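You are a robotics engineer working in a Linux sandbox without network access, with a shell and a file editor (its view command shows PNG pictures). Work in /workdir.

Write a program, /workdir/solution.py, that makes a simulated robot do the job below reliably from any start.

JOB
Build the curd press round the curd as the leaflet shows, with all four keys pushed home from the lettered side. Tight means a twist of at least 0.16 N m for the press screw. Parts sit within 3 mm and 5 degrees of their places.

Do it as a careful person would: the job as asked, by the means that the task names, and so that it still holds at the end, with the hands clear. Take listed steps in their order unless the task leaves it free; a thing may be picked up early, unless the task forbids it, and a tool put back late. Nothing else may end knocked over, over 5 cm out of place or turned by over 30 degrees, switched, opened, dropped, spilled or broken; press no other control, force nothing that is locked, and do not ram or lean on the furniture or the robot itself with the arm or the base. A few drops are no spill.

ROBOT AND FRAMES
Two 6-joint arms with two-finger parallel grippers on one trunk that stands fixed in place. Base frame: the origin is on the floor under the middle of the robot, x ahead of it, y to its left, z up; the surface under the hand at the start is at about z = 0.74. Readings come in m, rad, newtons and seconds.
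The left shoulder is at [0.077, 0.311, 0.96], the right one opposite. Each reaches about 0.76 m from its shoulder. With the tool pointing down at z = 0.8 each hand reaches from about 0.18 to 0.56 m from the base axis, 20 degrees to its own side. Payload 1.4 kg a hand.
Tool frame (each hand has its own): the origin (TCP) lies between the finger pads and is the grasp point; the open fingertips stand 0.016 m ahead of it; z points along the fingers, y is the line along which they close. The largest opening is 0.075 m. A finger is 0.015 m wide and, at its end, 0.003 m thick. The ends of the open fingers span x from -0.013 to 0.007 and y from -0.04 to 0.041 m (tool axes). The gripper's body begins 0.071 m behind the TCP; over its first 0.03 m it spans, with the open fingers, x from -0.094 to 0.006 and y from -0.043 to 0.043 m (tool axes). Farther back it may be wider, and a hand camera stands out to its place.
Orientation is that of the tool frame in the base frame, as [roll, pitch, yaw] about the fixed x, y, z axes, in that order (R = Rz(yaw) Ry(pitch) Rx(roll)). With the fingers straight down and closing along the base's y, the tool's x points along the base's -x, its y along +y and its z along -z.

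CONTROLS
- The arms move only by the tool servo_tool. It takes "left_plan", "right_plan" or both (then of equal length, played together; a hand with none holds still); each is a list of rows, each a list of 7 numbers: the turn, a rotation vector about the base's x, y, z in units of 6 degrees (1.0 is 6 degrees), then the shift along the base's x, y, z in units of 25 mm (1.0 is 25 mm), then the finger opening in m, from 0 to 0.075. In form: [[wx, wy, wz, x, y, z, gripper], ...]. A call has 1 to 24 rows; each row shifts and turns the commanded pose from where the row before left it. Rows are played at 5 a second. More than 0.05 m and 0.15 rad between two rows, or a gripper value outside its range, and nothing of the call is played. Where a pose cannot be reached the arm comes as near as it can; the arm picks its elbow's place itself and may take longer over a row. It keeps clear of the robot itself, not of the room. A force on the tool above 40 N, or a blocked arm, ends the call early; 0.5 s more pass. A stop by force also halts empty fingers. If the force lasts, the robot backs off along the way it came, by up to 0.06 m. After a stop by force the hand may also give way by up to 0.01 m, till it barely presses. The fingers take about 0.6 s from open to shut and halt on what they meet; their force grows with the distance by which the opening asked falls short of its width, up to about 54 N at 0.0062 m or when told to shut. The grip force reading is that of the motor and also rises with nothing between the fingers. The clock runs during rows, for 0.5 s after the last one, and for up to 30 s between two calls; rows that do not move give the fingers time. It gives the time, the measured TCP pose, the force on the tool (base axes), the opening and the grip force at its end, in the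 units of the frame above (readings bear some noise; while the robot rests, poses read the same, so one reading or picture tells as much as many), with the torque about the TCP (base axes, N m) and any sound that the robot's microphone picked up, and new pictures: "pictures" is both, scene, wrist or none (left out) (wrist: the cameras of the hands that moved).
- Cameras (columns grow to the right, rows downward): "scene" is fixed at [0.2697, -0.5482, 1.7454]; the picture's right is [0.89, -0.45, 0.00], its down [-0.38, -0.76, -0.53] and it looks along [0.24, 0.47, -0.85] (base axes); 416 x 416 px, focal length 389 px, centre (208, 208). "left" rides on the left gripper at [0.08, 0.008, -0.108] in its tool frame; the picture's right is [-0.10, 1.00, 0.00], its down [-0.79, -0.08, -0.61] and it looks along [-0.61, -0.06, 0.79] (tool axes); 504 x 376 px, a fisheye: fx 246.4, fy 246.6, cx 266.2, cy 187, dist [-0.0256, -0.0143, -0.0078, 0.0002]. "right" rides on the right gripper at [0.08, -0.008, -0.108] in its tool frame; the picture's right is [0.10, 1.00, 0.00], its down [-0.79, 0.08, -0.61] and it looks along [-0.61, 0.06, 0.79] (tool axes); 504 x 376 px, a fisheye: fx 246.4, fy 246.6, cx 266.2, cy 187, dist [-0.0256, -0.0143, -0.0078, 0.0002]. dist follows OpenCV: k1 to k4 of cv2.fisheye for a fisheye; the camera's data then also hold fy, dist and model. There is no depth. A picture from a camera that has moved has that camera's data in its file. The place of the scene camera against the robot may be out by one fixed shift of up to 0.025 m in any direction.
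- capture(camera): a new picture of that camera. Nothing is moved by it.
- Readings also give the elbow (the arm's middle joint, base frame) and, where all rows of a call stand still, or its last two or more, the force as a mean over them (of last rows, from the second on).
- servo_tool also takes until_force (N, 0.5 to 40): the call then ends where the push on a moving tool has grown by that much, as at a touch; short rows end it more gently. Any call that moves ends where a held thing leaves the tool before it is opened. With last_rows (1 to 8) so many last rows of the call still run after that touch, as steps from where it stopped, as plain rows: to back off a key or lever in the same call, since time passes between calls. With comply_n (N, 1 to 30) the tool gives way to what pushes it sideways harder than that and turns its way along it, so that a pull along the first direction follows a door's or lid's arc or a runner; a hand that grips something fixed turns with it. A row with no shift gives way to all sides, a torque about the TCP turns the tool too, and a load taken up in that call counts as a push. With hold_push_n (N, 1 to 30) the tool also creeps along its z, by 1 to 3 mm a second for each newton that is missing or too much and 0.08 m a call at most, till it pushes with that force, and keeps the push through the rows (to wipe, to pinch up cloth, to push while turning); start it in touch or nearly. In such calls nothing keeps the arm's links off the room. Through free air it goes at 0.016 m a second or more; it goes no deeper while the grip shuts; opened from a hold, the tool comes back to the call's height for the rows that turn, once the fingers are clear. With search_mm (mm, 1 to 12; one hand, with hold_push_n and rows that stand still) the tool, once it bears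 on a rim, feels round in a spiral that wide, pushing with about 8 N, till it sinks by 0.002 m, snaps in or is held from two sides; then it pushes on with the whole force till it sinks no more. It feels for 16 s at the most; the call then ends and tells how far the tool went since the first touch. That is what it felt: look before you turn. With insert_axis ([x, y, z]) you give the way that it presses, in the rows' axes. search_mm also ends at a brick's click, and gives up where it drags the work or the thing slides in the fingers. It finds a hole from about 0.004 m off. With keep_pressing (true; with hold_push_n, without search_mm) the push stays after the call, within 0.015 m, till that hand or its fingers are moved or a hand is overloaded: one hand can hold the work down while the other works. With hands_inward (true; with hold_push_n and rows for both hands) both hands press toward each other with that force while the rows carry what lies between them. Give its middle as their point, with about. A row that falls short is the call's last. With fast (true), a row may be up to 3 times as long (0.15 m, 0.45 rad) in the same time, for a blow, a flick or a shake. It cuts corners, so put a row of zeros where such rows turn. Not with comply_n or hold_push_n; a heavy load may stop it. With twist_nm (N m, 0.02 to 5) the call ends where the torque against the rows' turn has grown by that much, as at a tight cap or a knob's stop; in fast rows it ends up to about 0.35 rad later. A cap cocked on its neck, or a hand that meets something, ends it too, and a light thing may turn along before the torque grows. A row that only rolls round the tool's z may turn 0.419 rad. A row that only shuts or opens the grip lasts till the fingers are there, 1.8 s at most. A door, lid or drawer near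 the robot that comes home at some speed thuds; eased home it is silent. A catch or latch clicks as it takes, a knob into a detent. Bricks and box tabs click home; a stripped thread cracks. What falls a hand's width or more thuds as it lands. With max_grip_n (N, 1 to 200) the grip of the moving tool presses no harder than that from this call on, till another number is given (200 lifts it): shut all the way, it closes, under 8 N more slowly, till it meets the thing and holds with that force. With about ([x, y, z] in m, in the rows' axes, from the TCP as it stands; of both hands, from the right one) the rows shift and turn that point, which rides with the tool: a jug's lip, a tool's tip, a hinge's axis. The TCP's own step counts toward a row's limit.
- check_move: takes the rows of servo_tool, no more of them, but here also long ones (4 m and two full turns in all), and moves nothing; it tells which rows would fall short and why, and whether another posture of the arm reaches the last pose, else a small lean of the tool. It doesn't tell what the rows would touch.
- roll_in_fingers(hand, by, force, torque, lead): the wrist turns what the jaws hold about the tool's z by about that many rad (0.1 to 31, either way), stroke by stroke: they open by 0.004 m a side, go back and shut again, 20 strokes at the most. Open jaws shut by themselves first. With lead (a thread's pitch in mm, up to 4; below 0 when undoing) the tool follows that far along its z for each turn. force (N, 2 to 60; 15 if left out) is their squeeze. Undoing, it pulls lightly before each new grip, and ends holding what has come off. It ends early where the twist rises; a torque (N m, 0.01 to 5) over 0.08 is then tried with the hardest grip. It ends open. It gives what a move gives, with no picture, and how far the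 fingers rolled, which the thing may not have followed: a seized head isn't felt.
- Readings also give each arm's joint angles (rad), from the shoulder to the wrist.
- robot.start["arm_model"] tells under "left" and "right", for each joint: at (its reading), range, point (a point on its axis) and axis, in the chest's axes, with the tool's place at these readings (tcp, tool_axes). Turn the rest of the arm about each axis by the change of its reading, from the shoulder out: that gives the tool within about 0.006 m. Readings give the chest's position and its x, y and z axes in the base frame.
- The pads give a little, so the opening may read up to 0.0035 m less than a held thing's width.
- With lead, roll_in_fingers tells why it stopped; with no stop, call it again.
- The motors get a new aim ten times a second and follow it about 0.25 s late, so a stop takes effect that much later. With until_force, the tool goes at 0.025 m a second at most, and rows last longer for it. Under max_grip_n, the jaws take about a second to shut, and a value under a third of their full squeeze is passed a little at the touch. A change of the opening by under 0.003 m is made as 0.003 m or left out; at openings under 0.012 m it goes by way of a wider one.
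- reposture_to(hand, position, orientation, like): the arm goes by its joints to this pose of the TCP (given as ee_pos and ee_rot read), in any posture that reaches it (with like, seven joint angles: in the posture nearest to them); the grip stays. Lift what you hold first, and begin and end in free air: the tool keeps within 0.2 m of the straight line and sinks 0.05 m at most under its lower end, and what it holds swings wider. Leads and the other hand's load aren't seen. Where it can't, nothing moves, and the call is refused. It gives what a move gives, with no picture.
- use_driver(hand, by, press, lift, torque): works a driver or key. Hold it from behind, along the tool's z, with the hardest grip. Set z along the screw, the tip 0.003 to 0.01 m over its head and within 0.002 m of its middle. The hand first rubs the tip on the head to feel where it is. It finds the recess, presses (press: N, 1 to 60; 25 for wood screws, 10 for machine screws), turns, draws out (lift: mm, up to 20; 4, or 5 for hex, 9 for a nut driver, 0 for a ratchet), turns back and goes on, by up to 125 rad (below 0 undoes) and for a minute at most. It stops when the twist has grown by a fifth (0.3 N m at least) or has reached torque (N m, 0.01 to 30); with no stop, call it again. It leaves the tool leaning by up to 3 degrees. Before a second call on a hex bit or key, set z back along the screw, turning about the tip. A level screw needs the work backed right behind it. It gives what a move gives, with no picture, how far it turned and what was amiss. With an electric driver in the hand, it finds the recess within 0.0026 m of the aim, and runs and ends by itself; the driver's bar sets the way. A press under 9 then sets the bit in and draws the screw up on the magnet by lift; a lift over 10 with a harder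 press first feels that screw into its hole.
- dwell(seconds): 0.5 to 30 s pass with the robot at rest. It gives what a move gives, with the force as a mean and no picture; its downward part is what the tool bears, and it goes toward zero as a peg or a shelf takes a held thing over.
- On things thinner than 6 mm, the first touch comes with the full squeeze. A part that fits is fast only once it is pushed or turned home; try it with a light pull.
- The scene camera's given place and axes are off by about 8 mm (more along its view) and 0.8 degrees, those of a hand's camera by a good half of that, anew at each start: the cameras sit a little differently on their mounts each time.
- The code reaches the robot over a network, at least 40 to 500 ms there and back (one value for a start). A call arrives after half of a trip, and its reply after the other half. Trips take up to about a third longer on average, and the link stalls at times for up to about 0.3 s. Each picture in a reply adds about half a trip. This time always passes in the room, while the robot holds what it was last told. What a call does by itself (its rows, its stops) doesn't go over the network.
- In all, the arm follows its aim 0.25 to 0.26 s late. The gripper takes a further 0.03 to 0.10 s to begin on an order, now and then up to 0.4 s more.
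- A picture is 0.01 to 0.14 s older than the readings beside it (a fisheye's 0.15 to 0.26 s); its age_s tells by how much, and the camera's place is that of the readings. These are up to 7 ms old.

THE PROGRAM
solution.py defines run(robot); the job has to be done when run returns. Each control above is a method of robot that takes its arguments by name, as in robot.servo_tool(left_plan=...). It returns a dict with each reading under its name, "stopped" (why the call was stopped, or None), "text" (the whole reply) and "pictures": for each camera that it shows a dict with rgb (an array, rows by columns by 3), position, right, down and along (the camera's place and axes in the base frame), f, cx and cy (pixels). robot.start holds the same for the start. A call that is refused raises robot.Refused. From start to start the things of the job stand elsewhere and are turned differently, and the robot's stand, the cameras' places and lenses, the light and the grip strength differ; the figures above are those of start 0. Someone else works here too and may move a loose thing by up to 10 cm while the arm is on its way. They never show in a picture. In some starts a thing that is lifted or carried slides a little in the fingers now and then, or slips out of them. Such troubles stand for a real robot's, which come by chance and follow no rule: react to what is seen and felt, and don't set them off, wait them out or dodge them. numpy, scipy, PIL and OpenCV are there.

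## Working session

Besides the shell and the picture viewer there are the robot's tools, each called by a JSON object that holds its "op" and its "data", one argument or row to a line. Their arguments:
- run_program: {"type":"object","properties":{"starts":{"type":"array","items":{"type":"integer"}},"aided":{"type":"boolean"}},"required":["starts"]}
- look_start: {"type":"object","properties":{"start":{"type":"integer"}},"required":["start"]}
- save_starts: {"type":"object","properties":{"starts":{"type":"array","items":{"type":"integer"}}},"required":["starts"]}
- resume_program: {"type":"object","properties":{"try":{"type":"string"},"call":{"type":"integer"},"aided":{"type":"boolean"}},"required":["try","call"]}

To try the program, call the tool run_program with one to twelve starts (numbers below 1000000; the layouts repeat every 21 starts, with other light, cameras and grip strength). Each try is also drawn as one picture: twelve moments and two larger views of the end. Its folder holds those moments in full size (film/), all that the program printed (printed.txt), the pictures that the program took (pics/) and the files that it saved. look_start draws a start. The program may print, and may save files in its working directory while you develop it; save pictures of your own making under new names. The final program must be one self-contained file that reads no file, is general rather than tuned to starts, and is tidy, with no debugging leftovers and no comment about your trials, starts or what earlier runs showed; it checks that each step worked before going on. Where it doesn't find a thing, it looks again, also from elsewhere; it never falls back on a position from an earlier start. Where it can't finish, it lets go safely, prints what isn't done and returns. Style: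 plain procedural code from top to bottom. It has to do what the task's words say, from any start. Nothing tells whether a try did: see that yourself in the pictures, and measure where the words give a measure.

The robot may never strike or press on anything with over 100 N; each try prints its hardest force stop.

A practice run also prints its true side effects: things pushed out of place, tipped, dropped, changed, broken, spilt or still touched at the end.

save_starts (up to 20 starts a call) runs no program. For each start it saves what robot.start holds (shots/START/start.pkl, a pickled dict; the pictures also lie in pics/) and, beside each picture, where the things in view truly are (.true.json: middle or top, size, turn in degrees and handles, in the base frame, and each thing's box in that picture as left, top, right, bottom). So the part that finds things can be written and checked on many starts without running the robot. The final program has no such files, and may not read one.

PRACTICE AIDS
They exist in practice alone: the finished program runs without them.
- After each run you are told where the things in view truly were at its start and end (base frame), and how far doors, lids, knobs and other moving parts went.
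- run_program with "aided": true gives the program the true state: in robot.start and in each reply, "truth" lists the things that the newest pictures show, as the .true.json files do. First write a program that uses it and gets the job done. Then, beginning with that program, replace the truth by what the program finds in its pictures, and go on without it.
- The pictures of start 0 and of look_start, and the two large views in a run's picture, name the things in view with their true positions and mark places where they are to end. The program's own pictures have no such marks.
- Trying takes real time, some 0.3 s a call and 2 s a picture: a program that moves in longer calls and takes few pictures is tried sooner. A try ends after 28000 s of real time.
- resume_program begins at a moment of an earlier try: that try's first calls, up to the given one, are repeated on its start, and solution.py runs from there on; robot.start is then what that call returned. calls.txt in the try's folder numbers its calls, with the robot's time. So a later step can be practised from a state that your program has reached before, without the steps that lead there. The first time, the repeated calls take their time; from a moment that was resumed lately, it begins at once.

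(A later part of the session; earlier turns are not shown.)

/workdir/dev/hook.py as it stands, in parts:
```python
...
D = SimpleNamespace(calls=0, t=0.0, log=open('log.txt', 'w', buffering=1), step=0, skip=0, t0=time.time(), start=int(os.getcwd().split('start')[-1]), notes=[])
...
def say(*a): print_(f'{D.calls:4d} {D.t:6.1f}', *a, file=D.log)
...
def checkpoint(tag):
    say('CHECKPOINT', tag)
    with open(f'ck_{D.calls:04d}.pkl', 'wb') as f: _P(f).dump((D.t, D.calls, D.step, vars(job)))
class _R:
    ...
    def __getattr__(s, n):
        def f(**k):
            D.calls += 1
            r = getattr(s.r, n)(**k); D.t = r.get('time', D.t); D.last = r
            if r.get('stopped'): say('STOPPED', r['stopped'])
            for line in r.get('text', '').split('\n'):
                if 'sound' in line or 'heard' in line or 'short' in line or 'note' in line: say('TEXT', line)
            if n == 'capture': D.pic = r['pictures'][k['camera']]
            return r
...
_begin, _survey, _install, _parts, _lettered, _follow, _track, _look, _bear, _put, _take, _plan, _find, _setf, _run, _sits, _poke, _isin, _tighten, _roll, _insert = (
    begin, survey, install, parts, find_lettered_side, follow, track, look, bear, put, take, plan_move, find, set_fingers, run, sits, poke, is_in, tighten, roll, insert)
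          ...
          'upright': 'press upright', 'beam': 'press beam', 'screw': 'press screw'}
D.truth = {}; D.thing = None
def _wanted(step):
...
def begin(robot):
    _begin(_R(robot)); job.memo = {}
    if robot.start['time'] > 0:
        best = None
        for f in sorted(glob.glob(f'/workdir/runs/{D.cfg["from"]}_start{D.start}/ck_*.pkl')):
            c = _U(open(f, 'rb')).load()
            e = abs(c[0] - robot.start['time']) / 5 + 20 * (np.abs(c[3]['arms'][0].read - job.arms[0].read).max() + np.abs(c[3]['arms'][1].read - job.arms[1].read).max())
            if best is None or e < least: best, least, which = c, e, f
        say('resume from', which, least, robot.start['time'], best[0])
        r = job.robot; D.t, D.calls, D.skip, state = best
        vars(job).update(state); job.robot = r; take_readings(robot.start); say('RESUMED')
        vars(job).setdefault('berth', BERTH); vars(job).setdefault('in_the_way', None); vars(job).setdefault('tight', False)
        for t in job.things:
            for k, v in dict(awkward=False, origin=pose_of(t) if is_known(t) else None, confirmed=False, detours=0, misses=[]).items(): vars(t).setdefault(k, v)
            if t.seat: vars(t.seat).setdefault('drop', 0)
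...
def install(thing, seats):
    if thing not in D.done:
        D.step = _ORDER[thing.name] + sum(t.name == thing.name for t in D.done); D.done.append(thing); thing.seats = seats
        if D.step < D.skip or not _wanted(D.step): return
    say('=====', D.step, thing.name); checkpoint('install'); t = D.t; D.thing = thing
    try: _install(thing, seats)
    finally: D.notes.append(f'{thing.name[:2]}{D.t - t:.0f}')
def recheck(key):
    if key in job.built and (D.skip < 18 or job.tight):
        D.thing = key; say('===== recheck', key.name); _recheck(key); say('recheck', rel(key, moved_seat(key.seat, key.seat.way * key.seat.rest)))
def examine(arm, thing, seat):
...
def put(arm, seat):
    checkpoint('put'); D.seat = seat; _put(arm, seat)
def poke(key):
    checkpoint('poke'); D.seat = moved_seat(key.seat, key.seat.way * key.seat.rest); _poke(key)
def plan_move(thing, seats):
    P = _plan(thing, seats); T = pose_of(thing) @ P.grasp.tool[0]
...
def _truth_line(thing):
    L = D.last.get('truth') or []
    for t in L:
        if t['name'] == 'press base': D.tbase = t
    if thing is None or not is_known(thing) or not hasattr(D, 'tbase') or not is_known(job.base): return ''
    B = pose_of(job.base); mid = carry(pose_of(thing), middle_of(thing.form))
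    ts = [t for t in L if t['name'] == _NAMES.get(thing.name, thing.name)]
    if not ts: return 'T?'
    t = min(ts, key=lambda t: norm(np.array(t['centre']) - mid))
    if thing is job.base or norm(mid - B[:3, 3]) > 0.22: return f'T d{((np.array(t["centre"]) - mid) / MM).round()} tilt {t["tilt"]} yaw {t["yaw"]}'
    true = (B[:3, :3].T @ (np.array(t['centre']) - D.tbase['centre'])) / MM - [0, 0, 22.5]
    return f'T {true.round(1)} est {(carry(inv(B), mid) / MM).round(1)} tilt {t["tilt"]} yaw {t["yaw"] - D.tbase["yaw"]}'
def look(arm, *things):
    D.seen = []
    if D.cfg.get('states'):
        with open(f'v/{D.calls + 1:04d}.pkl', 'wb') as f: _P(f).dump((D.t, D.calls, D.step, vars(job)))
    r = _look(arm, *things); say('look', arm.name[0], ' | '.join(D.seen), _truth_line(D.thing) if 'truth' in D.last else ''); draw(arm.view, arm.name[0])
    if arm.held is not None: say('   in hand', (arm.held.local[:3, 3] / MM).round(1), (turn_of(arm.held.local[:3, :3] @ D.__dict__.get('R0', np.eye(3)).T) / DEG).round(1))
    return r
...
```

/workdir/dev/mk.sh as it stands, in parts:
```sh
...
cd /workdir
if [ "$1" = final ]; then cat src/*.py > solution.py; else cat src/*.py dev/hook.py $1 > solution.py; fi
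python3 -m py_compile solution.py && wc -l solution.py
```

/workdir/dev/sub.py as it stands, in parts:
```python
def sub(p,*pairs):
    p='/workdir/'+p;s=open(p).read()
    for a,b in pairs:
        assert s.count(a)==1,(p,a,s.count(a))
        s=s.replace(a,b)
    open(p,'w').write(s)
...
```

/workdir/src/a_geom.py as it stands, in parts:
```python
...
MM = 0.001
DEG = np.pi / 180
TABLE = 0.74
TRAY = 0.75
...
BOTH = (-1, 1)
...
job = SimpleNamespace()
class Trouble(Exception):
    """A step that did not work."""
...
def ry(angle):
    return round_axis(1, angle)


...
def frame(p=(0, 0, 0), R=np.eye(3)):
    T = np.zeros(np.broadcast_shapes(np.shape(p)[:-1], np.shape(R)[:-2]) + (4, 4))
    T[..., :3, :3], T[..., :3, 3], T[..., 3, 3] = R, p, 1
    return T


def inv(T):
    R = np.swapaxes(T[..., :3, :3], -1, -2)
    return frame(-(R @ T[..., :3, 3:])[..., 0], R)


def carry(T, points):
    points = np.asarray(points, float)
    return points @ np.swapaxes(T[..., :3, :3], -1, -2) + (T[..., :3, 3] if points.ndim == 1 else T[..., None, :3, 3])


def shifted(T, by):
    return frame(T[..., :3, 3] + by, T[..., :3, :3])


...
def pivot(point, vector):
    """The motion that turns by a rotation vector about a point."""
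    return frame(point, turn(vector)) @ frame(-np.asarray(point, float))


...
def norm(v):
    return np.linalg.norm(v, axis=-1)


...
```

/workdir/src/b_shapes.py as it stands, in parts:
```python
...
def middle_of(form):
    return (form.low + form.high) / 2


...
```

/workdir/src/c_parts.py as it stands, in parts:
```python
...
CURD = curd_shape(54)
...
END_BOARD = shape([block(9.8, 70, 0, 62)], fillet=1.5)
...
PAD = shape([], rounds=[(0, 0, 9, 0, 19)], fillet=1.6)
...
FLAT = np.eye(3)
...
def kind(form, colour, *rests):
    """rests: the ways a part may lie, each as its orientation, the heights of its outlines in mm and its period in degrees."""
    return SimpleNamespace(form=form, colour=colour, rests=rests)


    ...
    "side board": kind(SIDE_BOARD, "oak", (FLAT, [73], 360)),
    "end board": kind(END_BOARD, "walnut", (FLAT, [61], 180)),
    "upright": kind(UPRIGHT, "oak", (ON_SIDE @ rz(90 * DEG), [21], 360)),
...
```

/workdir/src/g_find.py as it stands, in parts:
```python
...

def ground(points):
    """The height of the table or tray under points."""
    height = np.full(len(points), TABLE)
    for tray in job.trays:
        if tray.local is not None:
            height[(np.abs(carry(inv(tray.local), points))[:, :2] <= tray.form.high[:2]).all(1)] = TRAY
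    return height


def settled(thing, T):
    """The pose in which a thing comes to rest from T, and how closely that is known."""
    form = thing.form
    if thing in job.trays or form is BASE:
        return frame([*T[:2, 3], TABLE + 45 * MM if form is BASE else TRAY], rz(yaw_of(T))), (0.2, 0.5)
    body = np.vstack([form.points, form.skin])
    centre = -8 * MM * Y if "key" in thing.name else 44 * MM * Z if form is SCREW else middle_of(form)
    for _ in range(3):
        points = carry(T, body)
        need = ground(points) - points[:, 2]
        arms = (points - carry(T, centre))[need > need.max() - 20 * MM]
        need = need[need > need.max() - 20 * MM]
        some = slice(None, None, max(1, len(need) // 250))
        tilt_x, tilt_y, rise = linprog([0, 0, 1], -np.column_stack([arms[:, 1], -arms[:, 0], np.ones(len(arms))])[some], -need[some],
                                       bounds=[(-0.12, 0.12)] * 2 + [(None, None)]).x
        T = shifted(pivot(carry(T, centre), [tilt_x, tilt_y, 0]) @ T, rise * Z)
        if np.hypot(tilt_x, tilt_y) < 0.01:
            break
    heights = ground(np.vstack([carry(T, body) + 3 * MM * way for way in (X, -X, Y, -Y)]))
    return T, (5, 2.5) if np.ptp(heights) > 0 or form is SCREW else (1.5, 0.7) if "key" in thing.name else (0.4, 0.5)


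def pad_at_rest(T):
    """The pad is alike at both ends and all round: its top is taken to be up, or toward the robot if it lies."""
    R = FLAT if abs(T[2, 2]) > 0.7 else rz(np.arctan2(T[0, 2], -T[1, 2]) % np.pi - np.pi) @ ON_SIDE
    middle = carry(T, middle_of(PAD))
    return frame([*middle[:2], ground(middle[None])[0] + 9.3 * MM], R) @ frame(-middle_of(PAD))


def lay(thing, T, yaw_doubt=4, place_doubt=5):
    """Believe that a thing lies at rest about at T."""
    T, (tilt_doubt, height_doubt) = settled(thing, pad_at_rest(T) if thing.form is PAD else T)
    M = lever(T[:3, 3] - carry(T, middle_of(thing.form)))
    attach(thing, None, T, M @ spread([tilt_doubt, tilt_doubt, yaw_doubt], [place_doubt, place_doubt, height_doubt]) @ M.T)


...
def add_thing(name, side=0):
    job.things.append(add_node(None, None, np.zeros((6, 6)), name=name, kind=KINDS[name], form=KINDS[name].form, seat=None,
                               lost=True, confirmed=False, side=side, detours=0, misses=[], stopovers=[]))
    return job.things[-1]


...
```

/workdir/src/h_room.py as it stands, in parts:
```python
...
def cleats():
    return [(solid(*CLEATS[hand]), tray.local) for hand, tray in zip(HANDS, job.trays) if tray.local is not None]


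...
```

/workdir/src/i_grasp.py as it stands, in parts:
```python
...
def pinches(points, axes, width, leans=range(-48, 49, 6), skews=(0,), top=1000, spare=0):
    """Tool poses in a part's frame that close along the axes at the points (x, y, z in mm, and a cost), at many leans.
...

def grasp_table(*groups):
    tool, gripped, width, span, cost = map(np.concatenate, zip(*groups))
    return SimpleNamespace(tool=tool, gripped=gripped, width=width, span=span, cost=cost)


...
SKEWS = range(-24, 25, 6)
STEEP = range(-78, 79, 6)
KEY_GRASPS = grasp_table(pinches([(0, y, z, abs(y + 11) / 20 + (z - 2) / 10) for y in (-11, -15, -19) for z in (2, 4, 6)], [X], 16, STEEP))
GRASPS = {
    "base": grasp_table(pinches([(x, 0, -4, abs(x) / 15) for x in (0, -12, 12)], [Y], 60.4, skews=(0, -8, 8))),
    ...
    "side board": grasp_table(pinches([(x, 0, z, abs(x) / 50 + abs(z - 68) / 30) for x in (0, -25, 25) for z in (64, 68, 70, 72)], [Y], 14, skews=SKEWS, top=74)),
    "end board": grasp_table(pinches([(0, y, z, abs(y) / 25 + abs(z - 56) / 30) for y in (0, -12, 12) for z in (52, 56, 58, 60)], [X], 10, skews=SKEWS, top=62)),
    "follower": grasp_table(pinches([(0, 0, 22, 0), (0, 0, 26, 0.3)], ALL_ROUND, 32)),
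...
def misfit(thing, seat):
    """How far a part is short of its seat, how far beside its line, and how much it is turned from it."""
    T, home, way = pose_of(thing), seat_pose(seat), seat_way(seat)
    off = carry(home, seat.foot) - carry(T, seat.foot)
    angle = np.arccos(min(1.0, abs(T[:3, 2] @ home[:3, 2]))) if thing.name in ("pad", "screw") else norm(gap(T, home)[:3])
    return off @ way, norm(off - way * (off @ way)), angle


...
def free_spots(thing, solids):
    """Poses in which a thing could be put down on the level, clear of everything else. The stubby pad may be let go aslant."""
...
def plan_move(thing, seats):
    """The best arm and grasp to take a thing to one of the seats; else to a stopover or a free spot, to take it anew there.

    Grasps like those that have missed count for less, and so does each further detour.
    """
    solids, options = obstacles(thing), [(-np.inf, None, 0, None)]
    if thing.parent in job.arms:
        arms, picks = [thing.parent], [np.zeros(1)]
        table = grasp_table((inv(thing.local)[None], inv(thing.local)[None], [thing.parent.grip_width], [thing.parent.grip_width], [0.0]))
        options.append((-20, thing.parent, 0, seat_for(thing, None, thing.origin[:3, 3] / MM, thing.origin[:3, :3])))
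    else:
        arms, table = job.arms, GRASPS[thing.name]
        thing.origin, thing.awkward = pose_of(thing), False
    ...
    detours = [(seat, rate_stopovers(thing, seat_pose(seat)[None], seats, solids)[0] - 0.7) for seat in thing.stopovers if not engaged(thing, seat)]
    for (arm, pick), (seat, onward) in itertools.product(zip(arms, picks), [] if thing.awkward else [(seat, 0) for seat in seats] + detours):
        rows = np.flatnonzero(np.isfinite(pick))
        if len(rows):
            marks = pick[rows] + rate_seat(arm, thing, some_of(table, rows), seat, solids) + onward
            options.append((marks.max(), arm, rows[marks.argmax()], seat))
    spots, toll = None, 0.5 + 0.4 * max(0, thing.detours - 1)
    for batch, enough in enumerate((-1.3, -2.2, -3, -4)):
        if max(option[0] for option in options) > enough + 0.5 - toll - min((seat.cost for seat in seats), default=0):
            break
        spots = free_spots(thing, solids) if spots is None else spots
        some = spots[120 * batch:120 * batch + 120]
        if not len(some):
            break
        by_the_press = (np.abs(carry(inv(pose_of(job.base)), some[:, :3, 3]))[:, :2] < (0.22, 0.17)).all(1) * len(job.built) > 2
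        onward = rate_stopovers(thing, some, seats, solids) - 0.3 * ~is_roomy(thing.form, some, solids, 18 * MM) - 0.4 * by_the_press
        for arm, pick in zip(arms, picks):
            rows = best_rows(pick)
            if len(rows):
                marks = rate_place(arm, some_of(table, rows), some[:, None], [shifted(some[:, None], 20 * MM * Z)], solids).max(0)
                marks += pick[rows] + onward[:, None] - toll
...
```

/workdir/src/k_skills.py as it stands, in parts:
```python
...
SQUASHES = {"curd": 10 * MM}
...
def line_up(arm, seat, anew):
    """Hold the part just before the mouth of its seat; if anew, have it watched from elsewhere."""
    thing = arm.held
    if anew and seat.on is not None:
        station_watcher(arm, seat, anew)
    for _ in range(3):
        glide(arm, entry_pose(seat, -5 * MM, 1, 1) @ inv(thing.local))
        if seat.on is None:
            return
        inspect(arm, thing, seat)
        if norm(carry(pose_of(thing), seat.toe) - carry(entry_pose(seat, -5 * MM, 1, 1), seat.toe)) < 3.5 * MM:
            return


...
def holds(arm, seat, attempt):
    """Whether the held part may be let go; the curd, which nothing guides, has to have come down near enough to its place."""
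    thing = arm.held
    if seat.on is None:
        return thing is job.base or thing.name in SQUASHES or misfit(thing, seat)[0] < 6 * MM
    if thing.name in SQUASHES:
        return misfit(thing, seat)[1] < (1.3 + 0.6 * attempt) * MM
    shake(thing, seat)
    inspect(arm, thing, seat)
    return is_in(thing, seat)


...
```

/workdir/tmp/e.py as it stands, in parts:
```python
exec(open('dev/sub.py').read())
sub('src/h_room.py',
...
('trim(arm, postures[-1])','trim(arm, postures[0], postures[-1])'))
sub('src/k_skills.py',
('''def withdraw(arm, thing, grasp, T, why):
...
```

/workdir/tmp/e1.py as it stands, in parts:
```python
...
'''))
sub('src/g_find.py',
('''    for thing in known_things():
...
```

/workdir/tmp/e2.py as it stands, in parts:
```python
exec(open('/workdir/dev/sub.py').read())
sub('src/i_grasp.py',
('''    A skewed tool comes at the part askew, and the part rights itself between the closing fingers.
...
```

```bash
cd /workdir; mkdir -p keep/src_a; cp src/*.py keep/src_a/; python3 - <<'E'
exec(open('dev/sub.py').read())
sub('src/c_parts.py',('''"end board": kind(END_BOARD, "walnut", (FLAT, [61], 180)),''','''"end board": kind(END_BOARD, "walnut", (FLAT, [61], 180), (ry(90 * DEG), [9], 180)),'''))
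sub('src/g_find.py',
('''def ground(points):
    """The height of the table or tray under points."""
    height = np.full(len(points), TABLE)
    for tray in job.trays:
        if tray.local is not None:
            height[(np.abs(carry(inv(tray.local), points))[:, :2] <= tray.form.high[:2]).all(1)] = TRAY
    return height
''','''def ground(points, racks=()):
    """The height of the table, of a tray or of one of the racks under points."""
    height = np.full(len(points), TABLE)
    for form, T in [(tray.kind.form, tray.local) for tray in job.trays if tray.local is not None] + list(racks):
        local = carry(inv(T), points)[:, :2]
        for low, high in form.boxes:
            height[((local >= low[:2]) & (local <= high[:2])).all(1)] = TRAY + high[2]
    return height
'''),
('''    for _ in range(3):
        points = carry(T, body)
        need = ground(points) - points[:, 2]
''','''    racks = cleats() if form is END_BOARD and abs(T[2, 2]) < 0.7 else ()
    T = pad_at_rest(T) if form is PAD else T
    for _ in range(0 if form is PAD else 3):
        points = carry(T, body)
        need = ground(points, racks) - points[:, 2]
'''),
('''for way in (X, -X, Y, -Y)]))
    return T, (5''','''for way in (X, -X, Y, -Y)]), racks)
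    return T, (5'''),
('''    """The pad is alike at both ends and all round: its top is taken to be up, or toward the robot if it lies."""''',
'''    """The pad is alike at both ends and all round: its top is taken to be up, or toward the robot if it lies. It is too stubby to lean on an edge."""'''),
('''    return frame([*middle[:2], ground(middle[None])[0] + 9.3 * MM], R)''','''    return frame([*middle[:2], ground(middle + 4.5 * MM * np.array([X, -X, Y, -Y])).max() + 9.3 * MM], R)'''),
('''settled(thing, pad_at_rest(T) if thing.form is PAD else T)''','''settled(thing, T)'''),
('''side=side, detours=0, misses''','''side=side, detours=0, balks=0, misses'''))
sub('src/i_grasp.py',
('''def grasp_table(*groups):''','''def either_way_up(form, group):
    """Grasps, and the same ones from below, for a part that is alike upside down; once in the hand, it counts as held from above."""
    tool, *rest = group
    return group, (pivot(middle_of(form), np.pi * X) @ tool, *rest)


def grasp_table(*groups):'''),
('''[X], 10, skews=SKEWS, top=62)),''','''[X], 10, skews=SKEWS, top=62),
                             *either_way_up(END_BOARD, pinches([(x, 0, z, 2) for x in (-6.5, -5, 5, 6.5) for z in (40, 52)], [Y], 70, ASLANT))),'''),
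('''STEEP = range(-78, 79, 6)
''','''STEEP = range(-78, 79, 6)
ASLANT = [lean * s for lean in (42, 48, 54, 60, 66, 78, 90) for s in BOTH]
'''),
('''    Grasps like those that have missed count for less, and so does each further detour.
''','''    Grasps like those that have missed count for less, and so does each further detour. Where the fingers
    reach too far past the thing to put it down anywhere, it is let go a little above the ground.
'''),
('''        if max(option[0] for option in options) > enough + 0.5 - toll - min((seat.cost for seat in seats), default=0):
            break
        spots = free_spots(thing, solids) if spots is None else spots
        some = spots[120 * batch:120 * batch + 120]
''','''        best = max(option[0] for option in options)
        if best > enough + 0.5 - toll - min((seat.cost for seat in seats), default=0):
            break
        spots = free_spots(thing, solids) if spots is None else spots
        some = shifted(spots[120 * batch:120 * batch + 120], (best <= -20) * batch * 3 * MM * Z)
'''))
sub('src/k_skills.py',
('''    """Whether the held part may be let go; the curd, which nothing guides, has to have come down near enough to its place."""''',
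'''    """Whether the held part may be let go; the curd, which nothing guides, has to have come down near enough to its place.

    A part that has met something each time that it was to be put down is in the end left on top of that.
    """'''),
('''misfit(thing, seat)[0] < 6 * MM
    if thing.name in SQUASHES:''','''misfit(thing, seat)[0] < 6 * (1 + thing.balks) * MM
    if thing.name in SQUASHES:'''),
('''        if seat.on is None:
            raise Trouble(f"something lies''','''        if seat.on is None:
            thing.balks += 1
            raise Trouble(f"something lies'''))
sub('dev/hook.py',
('''            D.calls += 1
''','''            D.calls += 1
            if n == 'servo_tool' and D.armed is not None and D.armed.held is not None and D.armed.name + '_plan' in k and len(k[D.armed.name + '_plan']) >= 7:
                rows = k[D.armed.name + '_plan']; i = int(D.rng.integers(0, len(rows) - 4))
                for row in rows[i:i + 3]: row[6] = float(min(.075, D.armed.width + .014))
                say('FORCED DROP', D.armed.held.name, i, 'of', len(rows)); D.armed.held.dropped = True; D.armed = None
'''),
('''D.truth = {}; D.thing = None''','''D.truth = {}; D.thing = None; D.armed = None; D.rng = np.random.default_rng(D.start)'''),
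('''    checkpoint('put'); D.seat = seat; _put(arm, seat)''','''    checkpoint('put'); D.seat = seat
    if D.step in D.cfg.get('drops', {}).get(str(D.start), D.cfg.get('drop', [])) and not getattr(arm.held, 'dropped', False): D.armed = arm
    try: _put(arm, seat)
    finally: D.armed = None'''),
('''    try: _install(thing, seats)
''','''    try: _install(thing, seats)
    except Trouble as e:
        if not getattr(thing, 'dropped', False) or thing.name != 'end board' or any(a.held for a in job.arms): raise
        say('GAVE UP', e); D.notes.append('GAVEUP')
'''),
('''    if arm.held is not None: say('   in hand\'''','''    c = [t for t in job.things if t.name == 'curd' and t.parent is job.base]
    if c and 'truth' in D.last and 3 <= D.step < 9: say('   CURD', D.step, _truth_line(c[0]))
    if arm.held is not None: say('   in hand\''''),
('''misses=[]).items()''','''misses=[], balks=0).items()'''),
('''    if thing is job.base or norm(mid - B[:3, 3]) > 0.22:''','''    if thing is job.base or norm(mid - B[:3, 3]) > 0.22 or (thing.parent is None and thing.name != 'curd'):'''))
E
sed -n 1,60p dev/study.py
```

```text
exec(open('/workdir/dev/det.py').read().split('def detect_all')[0])
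def world(s):
    S=survey(s);fresh(S[0]);job.trays=[];by={}
    for n,T,tilt in truth_poses(S):
        t=add_thing(NAME[n]);t.local=T;t.lost=False;t.tilt=tilt;by.setdefault(t.name,[]).append(t)
        if 'tray' in t.name: job.trays.append(t)
    for t in job.things:
        if t.name in('curd','plate','follower','beam') and t.tilt>2: t.local=settled(t,t.local)[0]
        if 'key' in t.name: t.local=frame(carry(t.local,middle_of(t.form)),job.trays[1].local[:3,:3]@rz(-np.pi/2))@frame(-middle_of(t.form))
    return by
H2=[rz(0),rz(np.pi)];H4=[rz(k*np.pi/2) for k in range(4)];K4=[ry(k*np.pi/2) for k in range(4)]
def steps(by):
    o=lambda n:sorted(by[n],key=lambda t:t.local[0,3]) if n in by else []
    L=[(by['plate'][0],[((0,0,-3),R) for R in H2],-Z,3),(by['curd'][0],[((0,0,8),R) for R in H2],-Z,5)]
    L+=[(o('side board')[0],[((0,-37.4,-12),H2[0])],-Z,12),(o('side board')[1],[((0,37.4,-12),H2[1])],-Z,12)]
    L+=[(t,[((50*s,0,0),R) for R in H2],-Z,62) for t,s in zip(o('end board'),(1,-1))]
    L+=[(by['follower'][0],[((0,0,48),R) for R in H2],-Z,14)]
    L+=[(t,[((0,0,71),rz(a)) for a in np.arange(0,6.28,np.pi/2)],-Z,8) for t in o('pad')]
    L+=[(t,[((100*s,0,-32),R) for R in H2],-Z,32) for t,s in zip(o('upright'),(1,-1))]
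    for t,s in zip(o('long key'),(1,-1)):
        L+=[(t,[((100*s,-65-30,-18.7),R) for R in K4],Y,58),(t,[((100*s,-65,-18.7),R) for R in K4],Y,15)]
    L+=[(by['beam'][0],[((0,0,100.5),R) for R in H2],-Z,46)]
    L+=[(t,[((100*s,-20,127.5),R) for R in K4],Y,31) for t,s in zip(o('short key'),(1,-1))]
    return L
def trial(s,x,y,yaw,only=None,verbose=False):
    by=world(s);base=by['base'][0];out=[]
    for dy in sorted(np.arange(-.1,.1,.005),key=abs):
        B=frame([x,y+dy,.785],rz(yaw*DEG))
        if clearance(carry(B,BASE.points[::5])[None]+.005*Z,0,[(t.form,t.local) for t in job.things if t is not base],.03)[0]>.0049 and clearance(carry(B,BASE.points[::5])[None]+.02*Z,0,[(t.form,shifted(t.local,.015*Z)) for t in job.things if t is not base],.03)[0]>.015: break
    base.local=B;out.append(f'y{B[1,3]:.3f}')
    for t,places,way,depth in steps(by):
        seats=[seat_on(base,p,R,way,depth) for p,R in places]
        msg=t.name[:2]
        for _ in range(3*(only is None or t.name in only)):
            try: P=plan_move(t,seats)
            except Trouble: msg+='X';break
            msg+=f'{P.arm.name[0].upper()}{abs(P.mark):.1f}'
            if verbose:
                T0=t.local@P.grasp.tool[0];T1=seat_pose(P.seat)@P.grasp.gripped[0]
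                print(t.name,round(P.mark,2),'pt',np.round(carry(P.grasp.gripped[0],PAD_POINT*Z)/MM),'lean',round(np.arccos(-T0[2,2])/DEG),round(np.arccos(-T1[2,2])/DEG),'camlow',T0[2,0]<0,T1[2,0]<0,T1[:3,3],posture(P.arm,T1).round(2))
            t.local=seat_pose(P.seat)
            if P.seat.final: break
        else: msg+='!'
        if only is None or t.name in only: out.append(msg)
        if msg[-1] in 'X!': t.local=seat_pose(seats[0])
        t.seat=seats[0]
    return out
def why(arm,T,opening,but=()):
    q=posture(arm,T)
    if leeway(q)<0: return f'IK{leeway(q):.2f} {q.round(1)}'
    _,points,U=chain(arm.side,true_joints(arm,q));balls=gripper_balls(opening)
    links=[points[2]+s*(points[3]-points[2]) for s in (0,.25,.5,.75,1)]
    C=carry(pose_of(arm.parent),np.vstack([carry(U,balls[:,:3]),links]));r=np.r_[balls[:,3],[.055]*5]
    names=['table']+[t.name for t in job.things if t.local is not None and t not in but]+['cleat','cleat','trunk','far']
    R=np.array([clearance(C[:,None],r[:,None],[])]+[clearance(C[:,None],r[:,None],[o]) for o in obstacles(*but)])
    k,i=np.unravel_index(R.argmin(),R.shape)
    return f'lw{leeway(q):.2f} {R.min()/MM:.1f} {names[k]} {(balls[i]/MM).round() if i<len(balls) else "link"}'
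```

```bash
cd /workdir && ls && cat dev/mk.sh && cat dev/cfg.json && wc -l src/*.py && diff -r src keep/src_a | head -200
```

```text
__pycache__
dev
keep
pics
runs
shots
solution.py
src
src_v1
src_v2
src_v3
src_v4
src_v5
src_v6
src_v7
src_v8
start0
tmp
#!/bin/bash
# dev/mk.sh [final]
cd /workdir
if [ "$1" = final ]; then cat src/*.py > solution.py; else cat src/*.py dev/hook.py $1 > solution.py; fi
python3 -m py_compile solution.py && wc -l solution.py
{"tries":10,"states":true}
   188 src/a_geom.py
   116 src/b_shapes.py
    71 src/c_parts.py
   230 src/d_vision.py
    25 src/e_hand.py
   220 src/f_state.py
   305 src/g_find.py
   144 src/h_room.py
   283 src/i_grasp.py
   295 src/j_move.py
   474 src/k_skills.py
   118 src/l_screw.py
   173 src/m_job.py
  2642 total
diff -r src/c_parts.py keep/src_a/c_parts.py
60c60
<     "end board": kind(END_BOARD, "walnut", (FLAT, [61], 180), (ry(90 * DEG), [9], 180)),
---
>     "end board": kind(END_BOARD, "walnut", (FLAT, [61], 180)),
diff -r src/g_find.py keep/src_a/g_find.py
121,122c121,122
< def ground(points, racks=()):
<     """The height of the table, of a tray or of one of the racks under points."""
---
> def ground(points):
>     """The height of the table or tray under points."""
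124,127c124,126
<     for form, T in [(tray.kind.form, tray.local) for tray in job.trays if tray.local is not None] + list(racks):
<         local = carry(inv(T), points)[:, :2]
<         for low, high in form.boxes:
<             height[((local >= low[:2]) & (local <= high[:2])).all(1)] = TRAY + high[2]
---
>     for tray in job.trays:
>         if tray.local is not None:
>             height[(np.abs(carry(inv(tray.local), points))[:, :2] <= tray.form.high[:2]).all(1)] = TRAY
138,140c137
<     racks = cleats() if form is END_BOARD and abs(T[2, 2]) < 0.7 else ()
<     T = pad_at_rest(T) if form is PAD else T
<     for _ in range(0 if form is PAD else 3):
---
>     for _ in range(3):
142c139
<         need = ground(points, racks) - points[:, 2]
---
>         need = ground(points) - points[:, 2]
151c148
<     heights = ground(np.vstack([carry(T, body) + 3 * MM * way for way in (X, -X, Y, -Y)]), racks)
---
>     heights = ground(np.vstack([carry(T, body) + 3 * MM * way for way in (X, -X, Y, -Y)]))
156c153
<     """The pad is alike at both ends and all round: its top is taken to be up, or toward the robot if it lies. It is too stubby to lean on an edge."""
---
>     """The pad is alike at both ends and all round: its top is taken to be up, or toward the robot if it lies."""
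159c156
<     return frame([*middle[:2], ground(middle + 4.5 * MM * np.array([X, -X, Y, -Y])).max() + 9.3 * MM], R) @ frame(-middle_of(PAD))
---
>     return frame([*middle[:2], ground(middle[None])[0] + 9.3 * MM], R) @ frame(-middle_of(PAD))
164c161
<     T, (tilt_doubt, height_doubt) = settled(thing, T)
---
>     T, (tilt_doubt, height_doubt) = settled(thing, pad_at_rest(T) if thing.form is PAD else T)
251c248
<                                lost=True, confirmed=False, side=side, detours=0, balks=0, misses=[], stopovers=[]))
---
>                                lost=True, confirmed=False, side=side, detours=0, misses=[], stopovers=[]))
diff -r src/i_grasp.py keep/src_a/i_grasp.py
24,29d23
< def either_way_up(form, group):
<     """Grasps, and the same ones from below, for a part that is alike upside down; once in the hand, it counts as held from above."""
<     tool, *rest = group
<     return group, (pivot(middle_of(form), np.pi * X) @ tool, *rest)
< 
< 
49d42
< ASLANT = [lean * s for lean in (42, 48, 54, 60, 66, 78, 90) for s in BOTH]
56,57c49
<     "end board": grasp_table(pinches([(0, y, z, abs(y) / 25 + abs(z - 56) / 30) for y in (0, -12, 12) for z in (52, 56, 58, 60)], [X], 10, skews=SKEWS, top=62),
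<                              *either_way_up(END_BOARD, pinches([(x, 0, z, 2) for x in (-6.5, -5, 5, 6.5) for z in (40, 52)], [Y], 70, ASLANT))),
---
>     "end board": grasp_table(pinches([(0, y, z, abs(y) / 25 + abs(z - 56) / 30) for y in (0, -12, 12) for z in (52, 56, 58, 60)], [X], 10, skews=SKEWS, top=62)),
213,214c205
<     Grasps like those that have missed count for less, and so does each further detour. Where the fingers
<     reach too far past the thing to put it down anywhere, it is let go a little above the ground.
---
>     Grasps like those that have missed count for less, and so does each further detour.
234,235c225
<         best = max(option[0] for option in options)
<         if best > enough + 0.5 - toll - min((seat.cost for seat in seats), default=0):
---
>         if max(option[0] for option in options) > enough + 0.5 - toll - min((seat.cost for seat in seats), default=0):
238c228
<         some = shifted(spots[120 * batch:120 * batch + 120], (best <= -20) * batch * 3 * MM * Z)
---
>         some = spots[120 * batch:120 * batch + 120]
diff -r src/k_skills.py keep/src_a/k_skills.py
314,317c314
<     """Whether the held part may be let go; the curd, which nothing guides, has to have come down near enough to its place.
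< 
<     A part that has met something each time that it was to be put down is in the end left on top of that.
<     """
---
>     """Whether the held part may be let go; the curd, which nothing guides, has to have come down near enough to its place."""
320c317
<         return thing is job.base or thing.name in SQUASHES or misfit(thing, seat)[0] < 6 * (1 + thing.balks) * MM
---
>         return thing is job.base or thing.name in SQUASHES or misfit(thing, seat)[0] < 6 * MM
344d340
<             thing.balks += 1
```

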